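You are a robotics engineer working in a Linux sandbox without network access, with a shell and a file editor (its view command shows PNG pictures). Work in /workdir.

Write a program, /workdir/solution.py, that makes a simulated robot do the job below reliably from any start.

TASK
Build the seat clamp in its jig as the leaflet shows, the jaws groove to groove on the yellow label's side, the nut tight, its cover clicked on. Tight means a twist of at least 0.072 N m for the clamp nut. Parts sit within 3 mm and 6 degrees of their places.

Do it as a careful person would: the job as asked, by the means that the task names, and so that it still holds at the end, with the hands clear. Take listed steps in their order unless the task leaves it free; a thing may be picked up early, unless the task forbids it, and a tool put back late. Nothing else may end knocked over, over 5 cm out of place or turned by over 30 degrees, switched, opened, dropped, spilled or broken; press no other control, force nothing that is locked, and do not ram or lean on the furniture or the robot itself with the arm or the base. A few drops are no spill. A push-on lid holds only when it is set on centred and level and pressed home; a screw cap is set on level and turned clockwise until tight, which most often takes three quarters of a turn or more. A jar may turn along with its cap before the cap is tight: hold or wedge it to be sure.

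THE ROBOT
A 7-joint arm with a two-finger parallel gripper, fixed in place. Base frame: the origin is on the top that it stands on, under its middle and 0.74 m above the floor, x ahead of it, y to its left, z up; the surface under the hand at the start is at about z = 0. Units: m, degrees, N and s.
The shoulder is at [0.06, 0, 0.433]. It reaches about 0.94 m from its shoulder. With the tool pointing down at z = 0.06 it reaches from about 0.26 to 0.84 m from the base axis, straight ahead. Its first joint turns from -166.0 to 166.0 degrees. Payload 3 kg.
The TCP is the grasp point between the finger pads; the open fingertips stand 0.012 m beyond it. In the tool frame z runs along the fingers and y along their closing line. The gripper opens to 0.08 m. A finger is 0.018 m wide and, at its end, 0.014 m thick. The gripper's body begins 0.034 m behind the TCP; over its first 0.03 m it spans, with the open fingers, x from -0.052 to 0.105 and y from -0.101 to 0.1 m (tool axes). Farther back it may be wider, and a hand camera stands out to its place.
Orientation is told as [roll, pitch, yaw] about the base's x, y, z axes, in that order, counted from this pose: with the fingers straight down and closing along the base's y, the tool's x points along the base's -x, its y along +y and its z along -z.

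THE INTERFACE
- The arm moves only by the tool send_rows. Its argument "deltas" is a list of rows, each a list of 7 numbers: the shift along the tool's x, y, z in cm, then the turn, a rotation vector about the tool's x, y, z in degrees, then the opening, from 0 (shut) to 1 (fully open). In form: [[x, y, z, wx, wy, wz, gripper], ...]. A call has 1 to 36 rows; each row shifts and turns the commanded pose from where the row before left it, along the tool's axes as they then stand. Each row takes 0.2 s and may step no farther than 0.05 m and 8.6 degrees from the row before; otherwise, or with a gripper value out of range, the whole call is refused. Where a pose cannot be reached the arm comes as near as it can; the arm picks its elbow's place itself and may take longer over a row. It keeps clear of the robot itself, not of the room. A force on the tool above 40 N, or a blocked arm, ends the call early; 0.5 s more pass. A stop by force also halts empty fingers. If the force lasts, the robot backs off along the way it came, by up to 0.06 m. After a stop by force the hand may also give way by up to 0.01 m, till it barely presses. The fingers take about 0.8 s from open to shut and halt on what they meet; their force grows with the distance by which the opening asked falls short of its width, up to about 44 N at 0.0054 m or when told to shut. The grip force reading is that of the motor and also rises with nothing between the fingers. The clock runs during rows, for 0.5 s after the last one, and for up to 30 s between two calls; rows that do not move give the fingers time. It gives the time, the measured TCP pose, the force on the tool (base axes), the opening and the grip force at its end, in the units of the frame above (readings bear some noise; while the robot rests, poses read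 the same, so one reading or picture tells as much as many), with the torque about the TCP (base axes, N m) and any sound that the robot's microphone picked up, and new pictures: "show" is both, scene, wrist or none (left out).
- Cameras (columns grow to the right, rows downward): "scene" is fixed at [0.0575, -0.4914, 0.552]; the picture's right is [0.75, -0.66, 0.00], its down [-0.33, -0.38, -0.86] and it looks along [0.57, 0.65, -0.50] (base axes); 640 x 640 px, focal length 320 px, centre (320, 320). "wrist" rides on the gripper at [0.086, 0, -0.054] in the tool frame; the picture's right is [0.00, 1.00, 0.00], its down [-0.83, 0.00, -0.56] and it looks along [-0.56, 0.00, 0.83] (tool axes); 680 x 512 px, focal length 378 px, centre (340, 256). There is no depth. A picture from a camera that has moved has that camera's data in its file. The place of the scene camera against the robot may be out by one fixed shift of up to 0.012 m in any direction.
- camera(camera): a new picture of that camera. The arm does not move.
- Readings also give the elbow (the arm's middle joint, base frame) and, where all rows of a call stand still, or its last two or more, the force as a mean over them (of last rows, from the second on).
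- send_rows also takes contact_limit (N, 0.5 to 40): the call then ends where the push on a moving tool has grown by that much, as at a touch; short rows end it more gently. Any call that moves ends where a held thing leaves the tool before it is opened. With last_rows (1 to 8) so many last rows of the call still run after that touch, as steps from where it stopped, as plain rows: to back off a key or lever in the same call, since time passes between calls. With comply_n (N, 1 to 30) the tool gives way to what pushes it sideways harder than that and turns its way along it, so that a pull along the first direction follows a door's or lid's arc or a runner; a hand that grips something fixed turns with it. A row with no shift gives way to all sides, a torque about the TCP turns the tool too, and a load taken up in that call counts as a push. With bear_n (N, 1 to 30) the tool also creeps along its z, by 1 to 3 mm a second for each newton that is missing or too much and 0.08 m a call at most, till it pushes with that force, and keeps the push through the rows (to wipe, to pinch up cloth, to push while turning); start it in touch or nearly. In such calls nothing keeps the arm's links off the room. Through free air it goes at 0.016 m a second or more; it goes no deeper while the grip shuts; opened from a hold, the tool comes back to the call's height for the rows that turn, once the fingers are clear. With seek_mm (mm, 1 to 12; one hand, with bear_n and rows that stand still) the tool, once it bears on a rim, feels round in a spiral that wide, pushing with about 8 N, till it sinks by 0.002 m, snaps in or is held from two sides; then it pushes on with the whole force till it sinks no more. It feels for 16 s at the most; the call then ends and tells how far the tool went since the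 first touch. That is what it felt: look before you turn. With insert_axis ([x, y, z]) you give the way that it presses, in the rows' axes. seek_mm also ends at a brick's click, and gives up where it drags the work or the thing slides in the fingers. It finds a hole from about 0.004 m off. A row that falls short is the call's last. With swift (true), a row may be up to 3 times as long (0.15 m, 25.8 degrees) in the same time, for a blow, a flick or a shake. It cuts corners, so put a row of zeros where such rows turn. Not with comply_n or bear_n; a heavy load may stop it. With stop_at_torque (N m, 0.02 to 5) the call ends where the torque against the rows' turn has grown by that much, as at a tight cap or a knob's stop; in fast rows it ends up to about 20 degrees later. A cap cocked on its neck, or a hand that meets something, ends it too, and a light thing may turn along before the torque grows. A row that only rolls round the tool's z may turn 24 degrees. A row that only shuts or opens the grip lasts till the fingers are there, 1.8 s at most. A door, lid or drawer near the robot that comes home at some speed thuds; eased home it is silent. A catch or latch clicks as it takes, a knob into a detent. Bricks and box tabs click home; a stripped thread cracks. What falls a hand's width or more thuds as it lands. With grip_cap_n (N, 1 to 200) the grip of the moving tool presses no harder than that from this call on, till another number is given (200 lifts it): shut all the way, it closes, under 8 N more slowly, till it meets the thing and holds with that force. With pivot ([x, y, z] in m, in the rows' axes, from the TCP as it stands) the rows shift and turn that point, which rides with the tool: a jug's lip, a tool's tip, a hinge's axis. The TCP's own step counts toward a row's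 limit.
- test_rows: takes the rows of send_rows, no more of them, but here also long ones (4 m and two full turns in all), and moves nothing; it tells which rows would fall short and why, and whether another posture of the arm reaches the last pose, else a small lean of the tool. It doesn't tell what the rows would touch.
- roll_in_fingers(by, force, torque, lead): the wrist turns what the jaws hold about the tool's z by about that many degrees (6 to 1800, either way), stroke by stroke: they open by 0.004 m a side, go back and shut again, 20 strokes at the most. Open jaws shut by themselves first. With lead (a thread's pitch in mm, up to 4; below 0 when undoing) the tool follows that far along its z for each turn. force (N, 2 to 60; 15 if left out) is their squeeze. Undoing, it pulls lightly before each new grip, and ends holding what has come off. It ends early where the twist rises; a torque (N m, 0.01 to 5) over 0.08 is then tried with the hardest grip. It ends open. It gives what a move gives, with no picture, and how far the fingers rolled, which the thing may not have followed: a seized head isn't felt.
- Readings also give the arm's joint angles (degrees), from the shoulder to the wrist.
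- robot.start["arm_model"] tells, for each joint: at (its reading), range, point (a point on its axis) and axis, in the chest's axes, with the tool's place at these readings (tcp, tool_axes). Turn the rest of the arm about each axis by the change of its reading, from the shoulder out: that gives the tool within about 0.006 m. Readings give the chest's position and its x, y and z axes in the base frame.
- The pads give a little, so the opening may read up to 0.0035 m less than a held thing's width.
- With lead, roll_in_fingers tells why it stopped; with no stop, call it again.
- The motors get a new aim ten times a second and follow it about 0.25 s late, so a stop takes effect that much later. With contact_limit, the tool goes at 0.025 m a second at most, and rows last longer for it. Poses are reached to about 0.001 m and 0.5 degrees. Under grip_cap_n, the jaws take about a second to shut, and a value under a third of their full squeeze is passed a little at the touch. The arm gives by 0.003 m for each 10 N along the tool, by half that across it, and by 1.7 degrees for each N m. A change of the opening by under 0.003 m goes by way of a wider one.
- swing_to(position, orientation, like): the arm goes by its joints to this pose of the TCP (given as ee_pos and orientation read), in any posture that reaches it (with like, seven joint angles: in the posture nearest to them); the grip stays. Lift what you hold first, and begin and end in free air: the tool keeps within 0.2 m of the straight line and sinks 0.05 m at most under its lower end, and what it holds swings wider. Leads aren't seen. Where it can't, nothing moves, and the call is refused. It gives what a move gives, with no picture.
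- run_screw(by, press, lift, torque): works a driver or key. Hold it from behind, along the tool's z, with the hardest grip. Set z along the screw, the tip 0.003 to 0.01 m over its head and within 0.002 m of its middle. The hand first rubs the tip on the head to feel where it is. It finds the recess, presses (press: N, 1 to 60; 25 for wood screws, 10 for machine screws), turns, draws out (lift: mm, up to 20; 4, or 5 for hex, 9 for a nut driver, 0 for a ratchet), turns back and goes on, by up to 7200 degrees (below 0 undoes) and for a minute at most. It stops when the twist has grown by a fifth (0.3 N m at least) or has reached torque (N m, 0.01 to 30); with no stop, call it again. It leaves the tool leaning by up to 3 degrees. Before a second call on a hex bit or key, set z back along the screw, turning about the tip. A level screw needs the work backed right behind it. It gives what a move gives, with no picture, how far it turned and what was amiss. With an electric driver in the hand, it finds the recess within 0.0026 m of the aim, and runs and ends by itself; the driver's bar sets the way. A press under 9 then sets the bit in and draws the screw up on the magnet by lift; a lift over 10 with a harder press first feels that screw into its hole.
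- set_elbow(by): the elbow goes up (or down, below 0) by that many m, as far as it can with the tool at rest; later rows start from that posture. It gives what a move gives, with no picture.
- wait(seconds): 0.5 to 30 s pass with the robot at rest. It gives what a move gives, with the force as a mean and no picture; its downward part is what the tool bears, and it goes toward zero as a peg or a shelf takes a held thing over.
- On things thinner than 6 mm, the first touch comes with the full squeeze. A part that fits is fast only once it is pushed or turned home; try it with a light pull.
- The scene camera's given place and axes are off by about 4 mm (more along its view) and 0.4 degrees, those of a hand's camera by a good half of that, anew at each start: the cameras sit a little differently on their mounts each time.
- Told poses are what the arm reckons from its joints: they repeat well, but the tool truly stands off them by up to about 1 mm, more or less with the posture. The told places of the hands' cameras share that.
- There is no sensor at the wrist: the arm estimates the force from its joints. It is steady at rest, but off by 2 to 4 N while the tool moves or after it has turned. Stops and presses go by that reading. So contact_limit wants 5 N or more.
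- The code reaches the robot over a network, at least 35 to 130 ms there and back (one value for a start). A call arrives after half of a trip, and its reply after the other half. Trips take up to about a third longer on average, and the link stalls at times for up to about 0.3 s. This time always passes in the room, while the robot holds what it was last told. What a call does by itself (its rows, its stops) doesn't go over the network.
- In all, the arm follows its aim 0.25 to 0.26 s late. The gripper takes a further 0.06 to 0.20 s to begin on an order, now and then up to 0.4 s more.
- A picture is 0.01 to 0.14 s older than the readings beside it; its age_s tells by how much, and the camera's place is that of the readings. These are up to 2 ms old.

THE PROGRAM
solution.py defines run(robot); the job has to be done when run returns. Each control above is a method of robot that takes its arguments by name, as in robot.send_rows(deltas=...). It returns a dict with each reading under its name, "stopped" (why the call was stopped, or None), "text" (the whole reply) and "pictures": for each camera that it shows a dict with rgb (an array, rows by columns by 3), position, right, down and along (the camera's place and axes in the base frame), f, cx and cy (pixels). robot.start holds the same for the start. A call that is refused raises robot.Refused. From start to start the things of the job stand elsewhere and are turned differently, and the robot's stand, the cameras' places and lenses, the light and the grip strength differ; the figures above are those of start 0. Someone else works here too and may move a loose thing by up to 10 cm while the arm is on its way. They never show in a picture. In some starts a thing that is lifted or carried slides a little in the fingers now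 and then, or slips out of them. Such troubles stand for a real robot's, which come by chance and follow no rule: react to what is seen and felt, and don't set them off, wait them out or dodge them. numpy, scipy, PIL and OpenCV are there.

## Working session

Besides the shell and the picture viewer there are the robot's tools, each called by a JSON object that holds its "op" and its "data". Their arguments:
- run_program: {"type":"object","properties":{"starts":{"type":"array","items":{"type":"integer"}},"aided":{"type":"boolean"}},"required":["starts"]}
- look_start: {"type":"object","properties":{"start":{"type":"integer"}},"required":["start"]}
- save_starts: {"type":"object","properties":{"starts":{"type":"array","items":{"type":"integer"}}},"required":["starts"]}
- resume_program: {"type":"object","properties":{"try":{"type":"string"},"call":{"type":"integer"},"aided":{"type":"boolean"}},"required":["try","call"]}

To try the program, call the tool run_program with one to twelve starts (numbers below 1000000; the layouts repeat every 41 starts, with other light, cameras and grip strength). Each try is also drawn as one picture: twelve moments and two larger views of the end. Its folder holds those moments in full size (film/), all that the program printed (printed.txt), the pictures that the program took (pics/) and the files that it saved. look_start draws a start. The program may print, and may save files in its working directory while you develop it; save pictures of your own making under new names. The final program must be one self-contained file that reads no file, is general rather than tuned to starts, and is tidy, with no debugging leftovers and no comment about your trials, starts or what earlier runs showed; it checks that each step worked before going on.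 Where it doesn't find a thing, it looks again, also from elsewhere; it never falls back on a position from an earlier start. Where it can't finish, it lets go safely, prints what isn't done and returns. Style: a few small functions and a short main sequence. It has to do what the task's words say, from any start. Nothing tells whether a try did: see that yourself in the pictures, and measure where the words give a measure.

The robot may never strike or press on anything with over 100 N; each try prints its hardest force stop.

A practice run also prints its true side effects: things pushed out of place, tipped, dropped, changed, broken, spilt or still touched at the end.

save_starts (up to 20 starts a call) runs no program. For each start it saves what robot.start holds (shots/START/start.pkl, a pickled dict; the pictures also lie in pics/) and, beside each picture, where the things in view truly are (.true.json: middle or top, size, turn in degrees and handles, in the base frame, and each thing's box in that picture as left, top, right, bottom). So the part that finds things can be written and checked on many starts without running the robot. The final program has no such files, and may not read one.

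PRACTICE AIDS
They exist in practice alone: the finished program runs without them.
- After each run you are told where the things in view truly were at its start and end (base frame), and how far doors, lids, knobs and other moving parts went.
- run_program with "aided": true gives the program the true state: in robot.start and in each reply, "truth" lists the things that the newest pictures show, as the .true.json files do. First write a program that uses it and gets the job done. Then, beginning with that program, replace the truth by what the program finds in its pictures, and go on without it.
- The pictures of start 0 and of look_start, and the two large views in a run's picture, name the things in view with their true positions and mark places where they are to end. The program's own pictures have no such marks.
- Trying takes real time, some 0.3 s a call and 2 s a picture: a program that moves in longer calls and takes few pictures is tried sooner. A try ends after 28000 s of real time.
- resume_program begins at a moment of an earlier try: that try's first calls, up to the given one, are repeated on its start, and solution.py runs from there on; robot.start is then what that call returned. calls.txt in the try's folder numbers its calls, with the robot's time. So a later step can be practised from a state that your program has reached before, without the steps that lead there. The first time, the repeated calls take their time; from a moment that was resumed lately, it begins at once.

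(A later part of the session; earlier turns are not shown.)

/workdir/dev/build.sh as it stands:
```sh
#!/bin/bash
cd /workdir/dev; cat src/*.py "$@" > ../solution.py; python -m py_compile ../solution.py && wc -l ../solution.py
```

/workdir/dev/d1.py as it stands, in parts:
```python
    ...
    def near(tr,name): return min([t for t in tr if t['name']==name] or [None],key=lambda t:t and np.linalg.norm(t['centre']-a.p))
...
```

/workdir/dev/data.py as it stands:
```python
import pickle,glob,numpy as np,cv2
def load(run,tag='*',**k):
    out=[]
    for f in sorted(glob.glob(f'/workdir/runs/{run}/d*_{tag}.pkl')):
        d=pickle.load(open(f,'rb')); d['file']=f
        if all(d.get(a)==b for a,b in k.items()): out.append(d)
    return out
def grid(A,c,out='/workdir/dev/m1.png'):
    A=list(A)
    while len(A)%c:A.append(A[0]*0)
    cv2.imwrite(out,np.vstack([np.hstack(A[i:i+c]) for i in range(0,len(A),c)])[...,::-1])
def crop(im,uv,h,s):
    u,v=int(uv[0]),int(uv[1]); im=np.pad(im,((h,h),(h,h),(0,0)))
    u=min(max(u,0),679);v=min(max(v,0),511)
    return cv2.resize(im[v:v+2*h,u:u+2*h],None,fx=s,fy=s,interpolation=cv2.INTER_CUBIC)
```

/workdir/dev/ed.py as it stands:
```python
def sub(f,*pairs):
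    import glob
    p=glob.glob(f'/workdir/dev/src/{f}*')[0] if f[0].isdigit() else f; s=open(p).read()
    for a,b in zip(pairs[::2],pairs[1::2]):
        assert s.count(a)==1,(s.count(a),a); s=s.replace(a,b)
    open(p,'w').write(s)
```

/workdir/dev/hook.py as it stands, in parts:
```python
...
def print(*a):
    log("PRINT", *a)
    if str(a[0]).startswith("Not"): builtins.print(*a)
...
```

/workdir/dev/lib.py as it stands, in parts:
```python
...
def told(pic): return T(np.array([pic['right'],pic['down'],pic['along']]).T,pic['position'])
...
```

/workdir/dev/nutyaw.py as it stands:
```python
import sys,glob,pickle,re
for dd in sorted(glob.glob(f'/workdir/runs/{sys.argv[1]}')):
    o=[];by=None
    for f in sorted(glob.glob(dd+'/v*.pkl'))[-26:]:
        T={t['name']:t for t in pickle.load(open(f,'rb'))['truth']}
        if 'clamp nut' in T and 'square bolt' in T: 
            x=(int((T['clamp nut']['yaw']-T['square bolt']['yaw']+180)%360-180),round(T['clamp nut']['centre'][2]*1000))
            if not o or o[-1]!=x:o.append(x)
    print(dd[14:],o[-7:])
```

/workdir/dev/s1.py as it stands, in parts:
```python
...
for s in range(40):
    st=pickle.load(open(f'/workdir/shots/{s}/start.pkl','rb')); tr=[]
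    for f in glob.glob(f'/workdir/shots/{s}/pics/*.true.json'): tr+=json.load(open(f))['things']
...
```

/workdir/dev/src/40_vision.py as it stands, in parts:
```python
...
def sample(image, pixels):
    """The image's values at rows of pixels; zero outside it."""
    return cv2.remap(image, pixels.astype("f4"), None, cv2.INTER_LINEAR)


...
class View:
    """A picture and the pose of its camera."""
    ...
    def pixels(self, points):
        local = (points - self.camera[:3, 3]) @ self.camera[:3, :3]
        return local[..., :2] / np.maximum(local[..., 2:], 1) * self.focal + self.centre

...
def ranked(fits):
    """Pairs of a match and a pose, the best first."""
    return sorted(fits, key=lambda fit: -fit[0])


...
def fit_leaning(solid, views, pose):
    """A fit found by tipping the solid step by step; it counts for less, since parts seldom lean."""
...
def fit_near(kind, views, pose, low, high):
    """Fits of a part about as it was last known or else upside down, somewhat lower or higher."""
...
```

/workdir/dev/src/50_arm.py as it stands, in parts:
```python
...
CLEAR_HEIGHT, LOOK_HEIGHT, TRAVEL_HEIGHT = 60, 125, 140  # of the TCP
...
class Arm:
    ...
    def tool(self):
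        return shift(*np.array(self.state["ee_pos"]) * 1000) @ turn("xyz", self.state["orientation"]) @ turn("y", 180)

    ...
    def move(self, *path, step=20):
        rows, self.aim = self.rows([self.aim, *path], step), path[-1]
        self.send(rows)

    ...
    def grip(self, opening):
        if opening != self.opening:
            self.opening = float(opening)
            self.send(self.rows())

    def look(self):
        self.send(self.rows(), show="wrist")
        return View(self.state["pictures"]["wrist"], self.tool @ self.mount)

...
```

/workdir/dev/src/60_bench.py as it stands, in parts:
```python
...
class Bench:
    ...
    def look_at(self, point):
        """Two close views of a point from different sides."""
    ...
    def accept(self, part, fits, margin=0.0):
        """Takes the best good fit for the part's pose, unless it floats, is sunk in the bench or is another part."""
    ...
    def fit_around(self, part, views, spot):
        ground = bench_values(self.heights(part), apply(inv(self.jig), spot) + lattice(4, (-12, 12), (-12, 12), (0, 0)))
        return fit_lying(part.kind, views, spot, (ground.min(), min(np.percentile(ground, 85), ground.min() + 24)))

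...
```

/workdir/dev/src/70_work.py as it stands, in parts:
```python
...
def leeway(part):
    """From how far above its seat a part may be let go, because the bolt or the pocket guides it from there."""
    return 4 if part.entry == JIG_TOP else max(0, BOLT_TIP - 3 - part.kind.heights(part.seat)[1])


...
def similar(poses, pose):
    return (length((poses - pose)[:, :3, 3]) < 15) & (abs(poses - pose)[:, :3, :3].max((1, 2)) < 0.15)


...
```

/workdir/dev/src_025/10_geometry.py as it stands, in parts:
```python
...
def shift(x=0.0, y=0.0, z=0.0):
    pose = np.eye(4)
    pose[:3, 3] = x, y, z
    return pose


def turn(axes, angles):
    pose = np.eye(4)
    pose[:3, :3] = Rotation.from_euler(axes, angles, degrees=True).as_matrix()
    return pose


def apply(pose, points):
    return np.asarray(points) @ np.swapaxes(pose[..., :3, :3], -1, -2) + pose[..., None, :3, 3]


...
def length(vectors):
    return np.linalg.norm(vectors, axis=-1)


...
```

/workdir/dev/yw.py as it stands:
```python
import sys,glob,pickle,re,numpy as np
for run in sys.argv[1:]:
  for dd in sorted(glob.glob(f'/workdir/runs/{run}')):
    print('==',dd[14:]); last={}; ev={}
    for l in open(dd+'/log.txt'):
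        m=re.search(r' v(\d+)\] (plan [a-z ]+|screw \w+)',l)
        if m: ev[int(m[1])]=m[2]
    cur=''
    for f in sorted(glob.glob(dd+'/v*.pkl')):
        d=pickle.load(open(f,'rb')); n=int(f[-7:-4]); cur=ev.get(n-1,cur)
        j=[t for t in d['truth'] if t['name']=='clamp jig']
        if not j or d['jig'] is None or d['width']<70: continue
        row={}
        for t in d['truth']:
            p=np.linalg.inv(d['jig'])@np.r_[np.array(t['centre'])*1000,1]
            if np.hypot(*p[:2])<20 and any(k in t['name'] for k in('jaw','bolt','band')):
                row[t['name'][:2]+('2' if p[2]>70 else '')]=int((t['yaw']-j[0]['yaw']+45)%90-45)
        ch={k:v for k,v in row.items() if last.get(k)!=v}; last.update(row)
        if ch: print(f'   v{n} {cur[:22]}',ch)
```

```bash
cd /workdir/dev; head -20 src/10_geometry.py; cp -r src src_030; cat > e3.py <<'E'
from ed import sub
sub('60','''    def look_at(self, point):
        """Two close views of a point from different sides."""
        arm, views, above = self.arm, [], (*point[:2], LOOK_HEIGHT)
''','''    def views_of(self, point):
        """Close views of a point, each from a new side."""
        arm, above = self.arm, (*point[:2], LOOK_HEIGHT)
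''','''        while len(views) < 2 and np.isfinite(costs).any():
''','''        while np.isfinite(costs).any():
''','''                views.append(arm.look())
                costs[length((tools @ arm.mount - views[-1].camera)[:, :3, 3]) < 70] = np.inf
            costs[choice] = np.inf
        return views
''','''                costs[length(((tools - arm.tool) @ arm.mount)[:, :3, 3]) < 70] = np.inf
                yield arm.look()
            costs[choice] = np.inf

    def looks_at(self, point, count):
        """Up to so many pairs of views, since glare may hide a part from one side."""
        views = self.views_of(point)
        return filter(None, (list(islice(views, 2)) for _ in range(count)))
''','''            views = self.look_at(spot)
            fits += self.fit_around(part, views, spot) if views else []
            if self.accept(part, fits):
                break
        return fits

    def search(self, part):
        """Looks over the whole bench for a part, first where something has changed."""
        part.pose, near, fits = None, self.arm.tool[:3, 3], []
''','''            for views in self.looks_at(spot, 2):
                found = ranked(self.fit_around(part, views, spot))
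                fits += found
                if self.accept(part, found):
                    return fits
                if found[0][0] < part.kind.least_match - 0.08:
                    break
        return fits

    def search(self, part, fits):
        """Looks over the whole bench for a part, first where something has changed; at last a weaker fit will do."""
        part.pose, near = None, self.arm.tool[:3, 3]
''','''        views = [] if part.pose is None else self.look_at(part.middle)
        if views:
''','''        fits = []
        for views in [] if part.pose is None else self.looks_at(part.middle, 3):
''','''            fits = list(fit_near(part.kind, views, part.pose, *span))
            if self.accept(part, fits, 0.09):
                return
            fits += [fit_leaning(part.kind.solid, views, fits[0][1]), *self.fit_around(part, views, part.middle)]
            if self.accept(part, fits):
                return
        self.search(part)
''','''            near = list(fit_near(part.kind, views, part.pose, *span))
            if self.accept(part, near, 0.09):
                return
            fits += [*near, fit_leaning(part.kind.solid, views, near[0][1]), *self.fit_around(part, views, part.middle)]
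            if self.accept(part, fits):
                return
        self.search(part, fits)
''')
sub('10','from itertools import product','from itertools import islice, product')
sub('70','''    part.pose = bench.jig @ seat
    for offset in (0, 0, 1.2''','''    part.pose = bench.jig @ seat
    part.failed_grips.append(shift(z=leeway(part)) @ part.pose @ grasp.pose)
    for offset in (0, 0, 1.2''','''            arm.grip(grasp.opening)
            return
        arm.move(shift(z=10)''','''            arm.grip(grasp.opening)
            part.failed_grips.pop()
            return
        arm.move(shift(z=10)''','''            picking += 1.5 * similar(part.pose @ grasps.pose, failed)
''','''            picking += 1.5 * similar(part.pose @ grasps.pose, failed)
            putting += [0.5 * similar(end @ grasps.pose, failed) for end in ends]
''')
E
python e3.py; ./build.sh hook.py; awk 'length>120' src/*.py
```

```text
"""Builds the seat clamp in its jig.

Lengths are in mm and angles in degrees. Poses are 4 x 4 matrices in the robot's base frame. The jig's own frame
lies on the table under the pocket, with the yellow label towards -y and the leaflet towards +y.
"""
from contextlib import suppress
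from dataclasses import dataclass, field
from functools import cached_property, reduce
from itertools import product

import cv2
import numpy as np
from numpy.linalg import inv
from scipy.optimize import least_squares
from scipy.spatial.transform import Rotation


class Trouble(Exception):
    """A step went wrong, and may be tried again."""

1330 ../solution.py
```

{"op": "run_program", "data": {"starts": [28,74,75,76,77,80,46,61], "aided": true}}

```text
start 28: the program ran to its end; ended at 757 s after 422 calls; force stops 0; side effects: none; picture: runs/031_start28/film.png
truly, at the start (base frame, m): square bolt middle [0.682, 0.307, 0.049], turned -135.0 degrees; washer middle [0.541, 0.406, 0.025], turned -135.0 degrees; black jaw middle [0.589, 0.457, 0.028], turned -135.0 degrees; silver jaw middle [0.646, 0.401, 0.028], turned 45.0 degrees; post band middle [0.755, 0.352, 0.024], turned 56.0 degrees; silver jaw middle [0.377, 0.132, 0.028], turned -135.0 degrees; black jaw middle [0.32, 0.189, 0.028], turned 45.0 degrees; washer middle [0.371, 0.237, 0.025], turned -135.0 degrees; clamp nut middle [0.428, 0.18, 0.028], turned -135.0 degrees; nut cover middle [0.234, 0.231, 0.007], turned -97.0 degrees; clamp jig middle [0.513, 0.265, 0.033], turned -135.0 degrees; clamp work board middle [0.534, 0.244, 0.015], turned -135.0 degrees
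truly, at the end (base frame, m): silver jaw middle [0.504, 0.273, 0.047], turned 44.0 degrees; post band middle [0.518, 0.26, 0.061], turned -132.0 degrees; silver jaw middle [0.504, 0.273, 0.075], turned -133.0 degrees; black jaw middle [0.504, 0.273, 0.083], turned 47.0 degrees; nut cover middle [0.505, 0.272, 0.097], turned 36.0 degrees; clamp jig middle [0.513, 0.265, 0.033], turned -135.0 degrees; clamp work board middle [0.534, 0.244, 0.015], turned -135.0 degrees; clamp leaflet middle [0.703, 0.028, 0.133], turned -136.0 degrees

start 74: the program ran to its end; ended at 815 s after 447 calls; force stops 1, the hardest at 40 N; side effects: none; picture: runs/031_start74/film.png
truly, at the start (base frame, m): square bolt middle [0.718, 0.272, 0.049], turned -135.0 degrees; washer middle [0.576, 0.371, 0.025], turned -135.0 degrees; black jaw middle [0.624, 0.422, 0.028], turned -135.0 degrees; silver jaw middle [0.681, 0.365, 0.028], turned 45.0 degrees; post band middle [0.381, 0.284, 0.012], turned -179.0 degrees; silver jaw middle [0.412, 0.097, 0.028], turned -135.0 degrees; black jaw middle [0.356, 0.153, 0.028], turned 45.0 degrees; washer middle [0.407, 0.201, 0.025], turned -135.0 degrees; clamp nut middle [0.463, 0.145, 0.028], turned -135.0 degrees; nut cover middle [0.598, 0.154, 0.019], turned 118.0 degrees; clamp jig middle [0.548, 0.23, 0.033], turned -135.0 degrees
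truly, at the end (base frame, m): silver jaw middle [0.54, 0.238, 0.047], turned 44.0 degrees; post band middle [0.552, 0.226, 0.061], turned -134.0 degrees; black jaw middle [0.539, 0.238, 0.083], turned 43.0 degrees; nut cover middle [0.541, 0.237, 0.097], turned 104.0 degrees; clamp jig middle [0.548, 0.23, 0.033], turned -135.0 degrees; clamp work board middle [0.569, 0.208, 0.015], turned -135.0 degrees; clamp leaflet middle [0.801, 0.059, 0.133], turned -136.0 degrees

start 75: the program ran to its end; ended at 784 s after 425 calls; force stops 0; side effects: none; picture: runs/031_start75/film.png
truly, at the start (base frame, m): square bolt middle [0.6, -0.265, 0.049], turned -180.0 degrees; washer middle [0.57, -0.095, 0.025], turned 180.0 degrees; black jaw middle [0.64, -0.093, 0.028], turned 180.0 degrees; silver jaw middle [0.64, -0.173, 0.028], turned 0.0 degrees; post band middle [0.651, -0.025, 0.012], turned -129.0 degrees; silver jaw middle [0.26, -0.173, 0.028], turned 180.0 degrees; black jaw middle [0.26, -0.093, 0.028], turned 0.0 degrees; washer middle [0.33, -0.095, 0.025], turned 180.0 degrees; clamp nut middle [0.33, -0.175, 0.028], turned 180.0 degrees; nut cover middle [0.227, -0.272, 0.019], turned -52.0 degrees; clamp leaflet middle [0.427, -0.476, 0.133], turned -179.0 degrees; clamp jig middle [0.45, -0.175, 0.033], turned 180.0 degrees; clamp work board middle [0.45, -0.205, 0.015], turned 180.0 degrees
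truly, at the end (base frame, m): silver jaw middle [0.45, -0.163, 0.047], turned -3.0 degrees; post band middle [0.451, -0.181, 0.061], turned -178.0 degrees; black jaw middle [0.45, -0.163, 0.083], turned 0.0 degrees; nut cover middle [0.45, -0.165, 0.097], turned -33.0 degrees; clamp jig middle [0.45, -0.175, 0.033], turned 180.0 degrees; clamp work board middle [0.45, -0.205, 0.015], turned 180.0 degrees; clamp leaflet middle [0.427, -0.476, 0.133], turned -179.0 degrees

start 76: the program ran to its end; ended at 849 s after 438 calls; force stops 0; side effects: none; picture: runs/031_start76/film.png
truly, at the start (base frame, m): square bolt middle [0.682, 0.307, 0.049], turned -135.0 degrees; black jaw middle [0.589, 0.457, 0.028], turned -135.0 degrees; silver jaw middle [0.646, 0.401, 0.028], turned 45.0 degrees; post band middle [0.449, 0.099, 0.024], turned 34.0 degrees; silver jaw middle [0.377, 0.132, 0.028], turned -135.0 degrees; black jaw middle [0.32, 0.189, 0.028], turned 45.0 degrees; washer middle [0.371, 0.237, 0.025], turned -135.0 degrees; clamp nut middle [0.428, 0.18, 0.028], turned -135.0 degrees; nut cover middle [0.336, 0.341, 0.007], turned -170.0 degrees; clamp leaflet middle [0.716, 0.045, 0.133], turned -135.0 degrees; clamp jig middle [0.513, 0.265, 0.033], turned -135.0 degrees; clamp work board middle [0.534, 0.244, 0.015], turned -135.0 degrees
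truly, at the end (base frame, m): silver jaw middle [0.504, 0.274, 0.047], turned 47.0 degrees; post band middle [0.517, 0.261, 0.061], turned -133.0 degrees; black jaw middle [0.504, 0.274, 0.083], turned 44.0 degrees; nut cover middle [0.506, 0.272, 0.097], turned 171.0 degrees; clamp jig middle [0.513, 0.265, 0.033], turned -135.0 degrees; clamp work board middle [0.534, 0.244, 0.015], turned -135.0 degrees; clamp leaflet middle [0.716, 0.045, 0.133], turned -135.0 degrees

start 77: the program ran to its end; ended at 744 s after 425 calls; force stops 0; side effects: none; picture: runs/031_start77/film.png
truly, at the start (base frame, m): square bolt middle [0.647, 0.343, 0.049], turned -135.0 degrees; washer middle [0.506, 0.442, 0.025], turned -135.0 degrees; black jaw middle [0.554, 0.493, 0.028], turned -135.0 degrees; silver jaw middle [0.61, 0.436, 0.028], turned 45.0 degrees; post band middle [0.409, 0.38, 0.024], turned 58.0 degrees; silver jaw middle [0.342, 0.168, 0.028], turned -135.0 degrees; black jaw middle [0.285, 0.224, 0.028], turned 45.0 degrees; washer middle [0.336, 0.272, 0.025], turned -135.0 degrees; clamp nut middle [0.392, 0.216, 0.028], turned -135.0 degrees; nut cover middle [0.425, 0.18, 0.019], turned -125.0 degrees; clamp jig middle [0.477, 0.301, 0.033], turned -135.0 degrees; clamp work board middle [0.499, 0.279, 0.015], turned -135.0 degrees
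truly, at the end (base frame, m): silver jaw middle [0.468, 0.309, 0.047], turned 45.0 degrees; post band middle [0.482, 0.296, 0.061], turned -134.0 degrees; black jaw middle [0.469, 0.309, 0.083], turned 45.0 degrees; nut cover middle [0.47, 0.308, 0.097], turned -103.0 degrees; clamp jig middle [0.477, 0.3, 0.033], turned -135.0 degrees; clamp work board middle [0.499, 0.279, 0.015], turned -135.0 degrees; clamp leaflet middle [0.684, 0.083, 0.133], turned -135.0 degrees

start 80: the program ran to its end; ended at 753 s after 420 calls; force stops 0; side effects: none; picture: runs/031_start80/film.png
truly, at the start (base frame, m): square bolt middle [0.718, 0.202, 0.049], turned -135.0 degrees; washer middle [0.576, 0.301, 0.025], turned -135.0 degrees; black jaw middle [0.624, 0.351, 0.028], turned -135.0 degrees; silver jaw middle [0.681, 0.295, 0.028], turned 45.0 degrees; post band middle [0.75, 0.25, 0.024], turned -141.0 degrees; silver jaw middle [0.412, 0.026, 0.028], turned -135.0 degrees; black jaw middle [0.356, 0.083, 0.028], turned 45.0 degrees; washer middle [0.407, 0.131, 0.025], turned -135.0 degrees; clamp nut middle [0.463, 0.074, 0.028], turned -135.0 degrees; nut cover middle [0.281, 0.156, 0.007], turned -55.0 degrees; clamp jig middle [0.548, 0.159, 0.033], turned -135.0 degrees; clamp work board middle [0.569, 0.138, 0.015], turned -135.0 degrees; clamp leaflet middle [0.755, -0.062, 0.133], turned -134.0 degrees
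truly, at the end (base frame, m): silver jaw middle [0.54, 0.168, 0.047], turned 45.0 degrees; post band middle [0.553, 0.155, 0.061], turned -134.0 degrees; silver jaw middle [0.54, 0.167, 0.075], turned -135.0 degrees; black jaw middle [0.54, 0.168, 0.083], turned 45.0 degrees; nut cover middle [0.541, 0.166, 0.097], turned -105.0 degrees; clamp jig middle [0.548, 0.159, 0.033], turned -135.0 degrees; clamp work board middle [0.569, 0.138, 0.015], turned -135.0 degrees; clamp leaflet middle [0.755, -0.062, 0.133], turned -134.0 degrees

start 46: the program ran to its end; ended at 763 s after 440 calls; force stops 0; side effects: none; picture: runs/031_start46/film.png
truly, at the start (base frame, m): square bolt middle [0.265, 0.65, 0.049], turned -90.0 degrees; washer middle [0.095, 0.62, 0.025], turned -90.0 degrees; black jaw middle [0.093, 0.69, 0.028], turned -90.0 degrees; silver jaw middle [0.173, 0.69, 0.028], turned 90.0 degrees; post band middle [0.25, 0.491, 0.024], turned -1.0 degrees; silver jaw middle [0.173, 0.31, 0.028], turned -90.0 degrees; black jaw middle [0.093, 0.31, 0.028], turned 90.0 degrees; washer middle [0.095, 0.38, 0.025], turned -90.0 degrees; clamp nut middle [0.175, 0.38, 0.028], turned -90.0 degrees; nut cover middle [0.042, 0.514, 0.007], turned -163.0 degrees; clamp jig middle [0.175, 0.5, 0.033], turned -90.0 degrees; clamp work board middle [0.205, 0.5, 0.015], turned -90.0 degrees
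truly, at the end (base frame, m): silver jaw middle [0.163, 0.5, 0.047], turned 88.0 degrees; post band middle [0.181, 0.5, 0.061], turned -90.0 degrees; black jaw middle [0.163, 0.5, 0.083], turned 92.0 degrees; nut cover middle [0.165, 0.5, 0.097], turned -159.0 degrees; clamp jig middle [0.175, 0.5, 0.033], turned -90.0 degrees; clamp work board middle [0.205, 0.5, 0.015], turned -90.0 degrees; clamp leaflet middle [0.476, 0.496, 0.133], turned -92.0 degrees

start 61: the program ran to its end; ended at 818 s after 429 calls; force stops 0; side effects: none; picture: runs/031_start61/film.png
truly, at the start (base frame, m): square bolt middle [0.165, 0.65, 0.049], turned -90.0 degrees; washer middle [-0.005, 0.62, 0.025], turned -90.0 degrees; black jaw middle [-0.007, 0.69, 0.028], turned -90.0 degrees; silver jaw middle [0.073, 0.69, 0.028], turned 90.0 degrees; post band middle [0.243, 0.371, 0.024], turned 62.0 degrees; silver jaw middle [0.073, 0.31, 0.028], turned -90.0 degrees; washer middle [-0.005, 0.38, 0.025], turned -90.0 degrees; clamp nut middle [0.075, 0.38, 0.028], turned -90.0 degrees; nut cover middle [0.179, 0.323, 0.019], turned 87.0 degrees; clamp jig middle [0.075, 0.5, 0.033], turned -90.0 degrees; clamp work board middle [0.105, 0.5, 0.015], turned -90.0 degrees; clamp leaflet middle [0.38, 0.5, 0.133], turned -90.0 degrees
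truly, at the end (base frame, m): post band middle [0.081, 0.5, 0.061], turned -89.0 degrees; black jaw middle [0.063, 0.5, 0.083], turned 89.0 degrees; nut cover middle [0.065, 0.5, 0.097], turned 101.0 degrees; clamp jig middle [0.075, 0.5, 0.033], turned -90.0 degrees; clamp work board middle [0.105, 0.5, 0.015], turned -90.0 degrees; clamp leaflet middle [0.38, 0.5, 0.133], turned -90.0 degrees
```

```bash
cd /workdir/dev; cat tr.sh; ./tr.sh 031 | cut -c1-240; python nutyaw.py '031_*'; python yw.py '031_*'
```

```text
#!/bin/bash
for d in /workdir/runs/$1_*; do n=$(grep -cE "PRINT" $d/log.txt); [ $n -gt 0 ] && { echo "== $(basename $d)"; grep -E "PRINT" $d/log.txt | sed -E 's/^\[[0-9]+s [0-9]+r (v[0-9]+)\] PRINT/\1/; s/; trying again//; s/; the commanded.*//' | uniq -f1 -c | cut -c5-110 | head -${2:-8}; }; done
== 031_start74
  1 v74 nut: stopped in row 1: the force on the tool passed its limit at 40 N (the readings are from after
031_start28 [(0, 28), (-60, 129), (-61, 108), (-60, 100), (123, 97), (-57, 94), (-83, 92)]
031_start46 [(0, 28), (-60, 128), (-60, 107), (-60, 100), (124, 97), (-57, 94), (-81, 92)]
031_start61 [(-120, 109), (-120, 100), (65, 97), (-116, 94), (-132, 92), (-137, 92), (-138, 92)]
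031_start74 [(-58, 4), (-120, 130), (-120, 108), (-120, 100), (62, 97), (-119, 94), (-145, 92)]
031_start75 [(0, 28), (-60, 131), (-60, 109), (-60, 100), (124, 97), (-55, 94), (-80, 92)]
031_start76 [(1, 28), (-59, 129), (-59, 109), (-59, 100), (124, 97), (-56, 94), (-78, 92)]
031_start77 [(-30, 129), (-30, 108), (-30, 100), (154, 97), (-25, 94), (-50, 92), (-49, 92)]
031_start80 [(0, 28), (-60, 129), (-60, 109), (-60, 100), (124, 97), (-56, 94), (-79, 92)]
== 031_start28
   v19 plan bolt w  {'sq': 0}
   v35 plan lower black jaw w {'bl': -2}
   v42 plan lower silver jaw  {'bl': 0, 'si': -1}
   v49 plan band w  {'po': 0}
   v56 plan upper silver jaw  {'bl': -1, 'si2': 0}
   v63 plan upper black jaw w {'bl': 0, 'si': 0, 'bl2': 0}
   v79 screw False {'sq': -4, 'bl': -4, 'si': -4, 'po': -1, 'si2': -2, 'bl2': -2}
   v90 plan cover w  {'sq': -1, 'bl': -1, 'si': -1, 'po': 3, 'si2': 2, 'bl2': 2}
== 031_start46
   v19 plan bolt w  {'sq': 0}
   v33 plan lower black jaw w {'bl': 2}
   v40 plan lower silver jaw  {'bl': 3, 'si': 0}
   v50 plan band w  {'po': -2}
   v57 plan upper silver jaw  {'si2': 0}
   v64 plan upper black jaw w {'bl2': 0}
   v78 plan nut w  {'bl': 2}
   v80 screw False {'sq': -4, 'bl': -2, 'si': -4, 'bl2': -1}
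   v82 screw False {'po': -1, 'bl2': 0}
   v84 screw True {'si': -5, 'po': -2, 'bl2': -1}
   v91 plan cover w  {'sq': -2, 'bl': 0, 'si': -2, 'po': 0, 'si2': 2, 'bl2': 2}
== 031_start61
   v19 plan bolt w  {'sq': 0}
   v33 plan lower black jaw w {'bl': 0}
   v40 plan lower silver jaw  {'si': 2}
   v47 plan band w  {'po': 0}
   v54 plan upper silver jaw  {'si2': 0}
   v61 plan upper black jaw w {'bl2': 1}
   v75 plan nut w  {'si': 3}
   v77 screw False {'sq': -4, 'bl': -3, 'si': -1, 'po': -1, 'si2': -2, 'bl2': -2}
   v79 screw False {'bl': -4, 'si': -2, 'si2': -3, 'bl2': -3}
   v81 screw False {'bl': -3, 'si': -1, 'po': 1, 'si2': -1, 'bl2': -1}
   v83 screw True {'sq': -5, 'bl': -4, 'si': -2, 'po': 0, 'si2': -2, 'bl2': -2}
   v90 plan cover w  {'sq': -3, 'bl': -3, 'si': -1, 'po': 1, 'si2': -1, 'bl2': -1}
== 031_start74
   v19 plan bolt w  {'sq': 0}
   v35 plan lower black jaw w {'sq': 1, 'bl': -1}
   v42 plan lower silver jaw  {'si': 1}
   v49 plan band w  {'sq': 0, 'bl': -2, 'si': 0, 'po': 0}
   v56 plan upper silver jaw  {'po': 1, 'si2': 0}
   v63 plan upper black jaw w {'si2': -1, 'bl2': 0}
   v80 plan nut w  {'bl': -1, 'si': 1, 'po': 2, 'si2': 0}
   v82 screw False {'sq': -4, 'bl': -4, 'si': -3, 'po': 0, 'si2': -2, 'bl2': -2}
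   v84 screw False {'sq': -3, 'si': -2, 'po': 1}
   v86 screw True {'sq': -4, 'si': -3, 'po': 0, 'si2': -3, 'bl2': -4}
   v93 plan cover w  {'sq': -3, 'bl': -3, 'si': -1, 'po': 1, 'si2': -2, 'bl2': -2}
== 031_start75
   v19 plan bolt w  {'sq': 0}
   v35 plan lower black jaw w {'bl': 0}
   v42 plan lower silver jaw  {'si': -1}
   v49 plan band w  {'po': 0}
   v56 plan upper silver jaw  {'si2': 0}
   v63 plan upper black jaw w {'bl2': 0}
   v79 screw False {'sq': -4, 'bl': -4, 'si': -5, 'po': -2, 'si2': -3, 'bl2': -3}
   v81 screw False {'si': -4, 'po': 0, 'si2': -2, 'bl2': -2}
   v83 screw True {'po': 1, 'si2': -1, 'bl2': -1}
   v90 plan cover w  {'sq': -3, 'bl': -3, 'si': -3, 'po': 2, 'si2': 0, 'bl2': 0}
== 031_start76
   v19 plan bolt w  {'sq': 0}
   v33 plan lower black jaw w {'bl': -7}
   v38 plan lower black jaw w {'bl': 2}
   v45 plan lower silver jaw  {'bl': 3, 'si': 3}
   v52 plan band w  {'po': 0}
   v59 plan upper silver jaw  {'si2': -1}
   v66 plan upper black jaw w {'sq': -1, 'bl2': -1}
   v82 screw False {'sq': -4, 'bl': 0, 'si': 0, 'po': -1, 'si2': -3, 'bl2': -3}
   v84 screw False {'sq': -3}
   v86 screw True {'sq': -2, 'bl': 1, 'si': 1, 'po': 0, 'si2': -2, 'bl2': -2}
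   v93 plan cover w  {'sq': -1, 'bl': 2, 'si': 2, 'po': 2, 'si2': -1, 'bl2': -1}
== 031_start77
   v19 plan bolt w  {'sq': 0}
   v33 plan lower black jaw w {'bl': 1}
   v40 plan lower silver jaw  {'si': 2}
   v47 plan band w  {'po': 0}
   v54 plan upper silver jaw  {'si2': 0}
   v61 plan upper black jaw w {'bl2': 0}
   v77 screw False {'sq': -4, 'bl': -3, 'si': -1, 'po': -1, 'si2': -2, 'bl2': -2}
   v79 screw False {'si': -2}
   v81 screw True {'bl': -4}
   v88 plan cover w  {'sq': -2, 'bl': -1, 'si': 0, 'po': 1, 'si2': 0, 'bl2': 0}
== 031_start80
   v19 plan bolt w  {'sq': 0}
   v33 plan lower black jaw w {'bl': 2}
   v40 plan lower silver jaw  {'si': 2}
   v47 plan band w  {'si': 1, 'po': 0}
   v54 plan upper silver jaw  {'si2': 0}
   v61 plan upper black jaw w {'si': 2, 'bl2': 0}
   v75 plan nut w  {'si': 1}
   v77 screw False {'sq': -4, 'bl': -2, 'si': -3, 'po': -2, 'si2': -2, 'bl2': -2}
   v81 screw True {'sq': -1, 'bl': 1, 'si': 0, 'po': 1, 'si2': 0, 'bl2': 0}
```

```bash
cd /workdir/dev; awk '/v7[0-9]\]|v80\]/' ../runs/031_start74/log.txt | cut -c1-260; echo; awk '/ v(2[89]|3[0-9])\]/' ../runs/031_start76/log.txt | cut -c1-220; echo;  awk '/ v(79|8[0-9])\]/' ../runs/031_start80/log.txt | cut -c1-220
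```

```text
[475s 540r v71] accept upper washer [0.47, 0.43] [ 0.3 -0.4 88.2] misfit [ 0.8 -0.4  0.9 -0. ] ERR [0. 0. 1.] tilt 1/1 tyaw 1
[484s 548r v73] accept nut [0.58, 0.24] [120.1  10.   27.9] misfit [-72.1   1.7   0.9   0. ] ERR [-0.4  0.7 -0.3] tilt 2/0 tyaw -0
[484s 551r v73] plan nut w 13.0 28.0 cost 0.0 [120.2   9.7  38.1] yaw 150 pitch -2 -> [ -0.   -0.  110.3] yaw 90 pitch 0
[496s 558r v74] lower -0.2 err [0.2 0.1] z 37.8  
[497s 560r v74] STOP stopped in row 1: the force on the tool passed its limit at 40 N (the readings are from af [119.3   9.8  38.8] yaw 150 pitch -2 [19.8, 38.6, 0.1, 142.8, 0.1, -3.1, 4.5] 
[497s 560r v74] PRINT nut: stopped in row 1: the force on the tool passed its limit at 40 N (the readings are from after the stop); the commanded pose is now the measured one; trying again
[508s 579r v74] lower 0.9 err [0.4 0.1] z 14.7 n the tool changed by as much  
[522s 591r v76] accept nut [0.49, 0.23] [ -20.4 -201.1    4.7] misfit [-95.3   0.6  -0.2   0. ] ERR [-0.5  0.1  0.5] tilt 1/0 tyaw -58
[522s 594r v76] plan nut w 13.0 28.0 cost 0.0 [ -20.4 -201.2   15. ] yaw 151 pitch -0 -> [ -0.   -0.  110.3] yaw 90 pitch 0
[534s 601r v77] lower 0.6 err [0.5 0.1] z 15.4  
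[537s 603r v77] picked 12.1 40.2 [-0.4 -0.  -0.5]
[542s 610r v78] hold [-0.1  0.2 -0. ] [0.1 0.  0. ] ERR [-0.   0.4  0.1] tilt 0/0 tyaw -120 jig [541.  236.7]
[544s 614r v79] hold [-0.   0.1  0. ] [ 0.1 -0.  -0. ] ERR [-0.3 -0.1  0.2] tilt 0/0 tyaw -120 jig [541.3 236.9]
[549s 620r v79] lower 2.9 err [-0.5  0.4] z 111.1  the tool changed by as much a 

[181s 218r v29] accept lower black jaw [0.54, 0.46] [-189.9  -70.3   28. ] misfit [-11.9  -0.2   0.   -2.3] ERR [-0.   0.   0.1] tilt 0/0 tyaw 0
[181s 221r v29] plan lower black jaw w 30.0 45.0 cost 0.0 [-189.9  -73.3   31. ] yaw 90 pitch 0 -> [ 0.1 -3.  94.5] yaw 92 pitch 0
[191s 227r v30] lower -0.7 err [0.1 0.1] z 30.4  
[193s 230r v30] picked 29.3 25.2 [-0.   0.   0.6]
[198s 238r v31] hold [ 0.1 -0.3  0.2] [ 0.2 -0.4 -0.3] ERR [ 0.5 -0.4  1.1] tilt 0/1 tyaw 3 jig [505.4 271.8]
[201s 244r v32] hold [ 0.   0.  -0.1] [ 0.1 -0.1 -0. ] ERR [0.2 0.1 0.4] tilt 0/0 tyaw 2 jig [505.5 271.8]
[208s 255r v32] lower -0.4 err [-0.   0.2] z 68.2  
[219s 267r v34] reject lower black jaw [0.34, 0.27]
[219s 279r v34] accept lower black jaw [0.4, 0.36, 0.36, 0.36] [ 0.3 -0.3 40.2] misfit [ 0.3 -0.2 -0.  -9.6] ERR [0.6 0.4 0.3] tilt 0/0 tyaw -7
[219s 287r v34] plan lower black jaw w 30.0 45.0 cost 1.0 [-0.8 -9.5 49.2] yaw -97 pitch 35 -> [  0.4  -9.3 100.6] yaw -88 pitch 35
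[244s 296r v35] lower -0.3 err [ 0.1 -0.8] z 49.2  
[246s 302r v35] picked 29.0 25.4 [ 0.3 -0.   0.6]
[249s 307r v36] hold [ 0.2 -0.2 -0.2] [-0.3 -0.5  0.1] ERR [-0.   0.   0.9] tilt 1/1 tyaw 2 jig [505.4 272.2]
[252s 312r v37] hold [ 0. -0. -0.] [-0.1 -0.2  0.1] ERR [-0.1 -0.3  1.3] tilt 0/1 tyaw 2 jig [505.4 272.2]
[259s 320r v37] lower -0.7 err [0.3 0.5] z 49.6  
[273s 333r v39] accept lower black jaw [0.45, 0.37] [-0.1  0.2 40.5] misfit [ 0.6 -0.7 -0.2  0.3] ERR [0.3 0.6 0.7] tilt 1/0 tyaw 2

[651s 942r v80] accept nut [0.52, 0.17] [-0.  -0.2 93.7] misfit [-6.3  1.4  0.8  0. ] ERR [-0.1 -0.5 -0.2] tilt 2/0 tyaw -60
[661s 950r v80] lower -0.2 err [0.2 0.6] z 103.9  
[688s 1030r v80] STOP the twist at the wrist rose to the torque asked for [ -0.1  -0.7 102.7] yaw 45 pitch -0 [43.6, 34.8, -19.7, 130.4, 34.1, 19.7, 84.8] 341.0
[689s 1031r v80] screw True 102.7
[699s 1042r v82] accept nut [0.45, 0.19] [ 0.5 -0.1 92.5] misfit [-7.5  1.4  0.3  0. ] ERR [ 0.4 -0.4  0.6] tilt 1/0 tyaw -80
[710s 1052r v84] accept cover [0.57, 0.46] [ 190.8 -176.2    6.6] misfit [-90.1   0.2   0.1  -0. ] ERR [-0.2  0.2 -0.2] tilt 0/0 tyaw 80
[710s 1060r v84] plan cover w 23.4 38.4 cost 0.4 [ 190.4 -175.9   13.6] yaw 142 pitch 5 -> [  0.    0.6 103.7] yaw 90 pitch 5
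[724s 1068r v85] lower -0.3 err [-0.7 -0.4] z 13.5  
[726s 1071r v85] picked 22.6 25.9 [ 0.7 -0.   0.3]
[732s 1079r v86] hold [0.  0.1 0.1] [-0.   0.1  0. ] ERR [ 0.  -0.1 -0.1] tilt 0/0 tyaw 28 jig [540.8 166.5]
[734s 1083r v87] hold [-0.   0.   0.1] [ 0.   0.2 -0. ] ERR [-0.5  0.6  0.2] tilt 0/0 tyaw 28 jig [540.9 166.3]
[738s 1090r v87] lower 2.5 err [ 0.2 -0. ] z 103.7  snap
[744s 1097r v87] swing (0.0,) [ 19.  22.   0. 135.   0.  24.  -0.] 0.5
[750s 1105r v89] accept cover [0.57, 0.39] [-0.2 -0.1 97. ] misfit [0.3 0.3 0.5 0. ] ERR [-0.3 -0.3  0.1] tilt 1/0 tyaw 30
[753s 1107r v89] END
[753s 1107r v89]     square bolt [ 0.2  0.3 60.9] -1 0
[753s 1107r v89]     black jaw [ 0.2 -2.5 39.9] 1 0
[753s 1107r v89]     silver jaw [-0.5 -1.8 46.9] -180 180
[753s 1107r v89]     post band [-0.6 16.5 60.9] 1 0
[753s 1107r v89]     silver jaw [ 0.2 -1.1 74.9] 0 0
[753s 1107r v89]     black jaw [-0.5 -1.9 82.9] -180 180
[753s 1107r v89]     washer [-0.5  2.4 86.9] 0 0
[753s 1107r v89]     nut cover [ 0.2  0.3 96.9] 30 0
[753s 1107r v89]     clamp jig [ 0.2 10.2 32.9] 0 0
[753s 1107r v89]     clamp work board [ 0.1 39.9 14.9] 0 0
[753s 1107r v89]     clamp leaflet [  9.7 312.8 133. ] 1 0
```

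```bash
cd /workdir/dev; ls ../shots | wc -l; ls ../shots/3 ../shots/3/pics; cat > l1.py <<'E'
from lib import *
import json
ims=[]
for s in range(41):
    try: d=pickle.load(open(f'/workdir/shots/{s}/start.pkl','rb'))
    except Exception: continue
    tj=json.load(open(glob.glob(f'/workdir/shots/{s}/pics/*scene.true.json')[0]))
    tj=tj if isinstance(tj,list) else tj.get('things',tj)
    t=[t for t in tj if 'leaflet' in t['name']]
    if not t: continue
    t=t[0]; pic=d['pictures']['scene']; v=View(pic,told(pic))
    F=shift(*np.array(t.get('centre',t.get('middle')))*1000)@turn('z',t.get('yaw',t.get('turn',0)))@turn('x',60)
    u,w=np.meshgrid(np.arange(-160,160,1.6),np.arange(160,-160,-1.6))
    im=sample(v.rgb,v.pixels(apply(F,np.dstack([u,w,0*u])))).copy(); cv2.putText(im,str(s),(2,12),0,0.45,(255,0,0)); ims.append(im)
print(len(ims)); grid(ims[:35],7)
E
python l1.py
```

```text
40
../shots/3:
pics
start.pkl

../shots/3/pics:
000_scene.json
000_scene.png
000_scene.true.json
000_wrist.json
000_wrist.png
000_wrist.true.json
21
```

View /workdir/dev/m1.png

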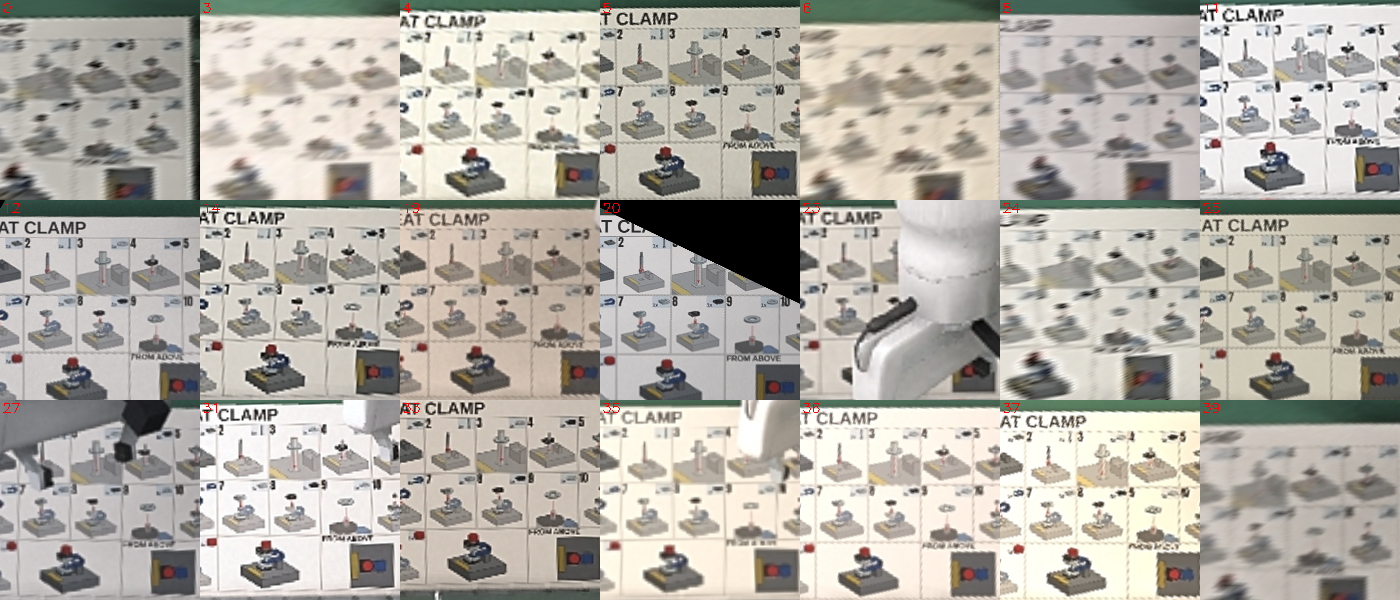

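```bash
cd /workdir/dev; ./build.sh; grep -nE "truth|pickle|open\(" ../solution.py
```

```text
1272 ../solution.py
```

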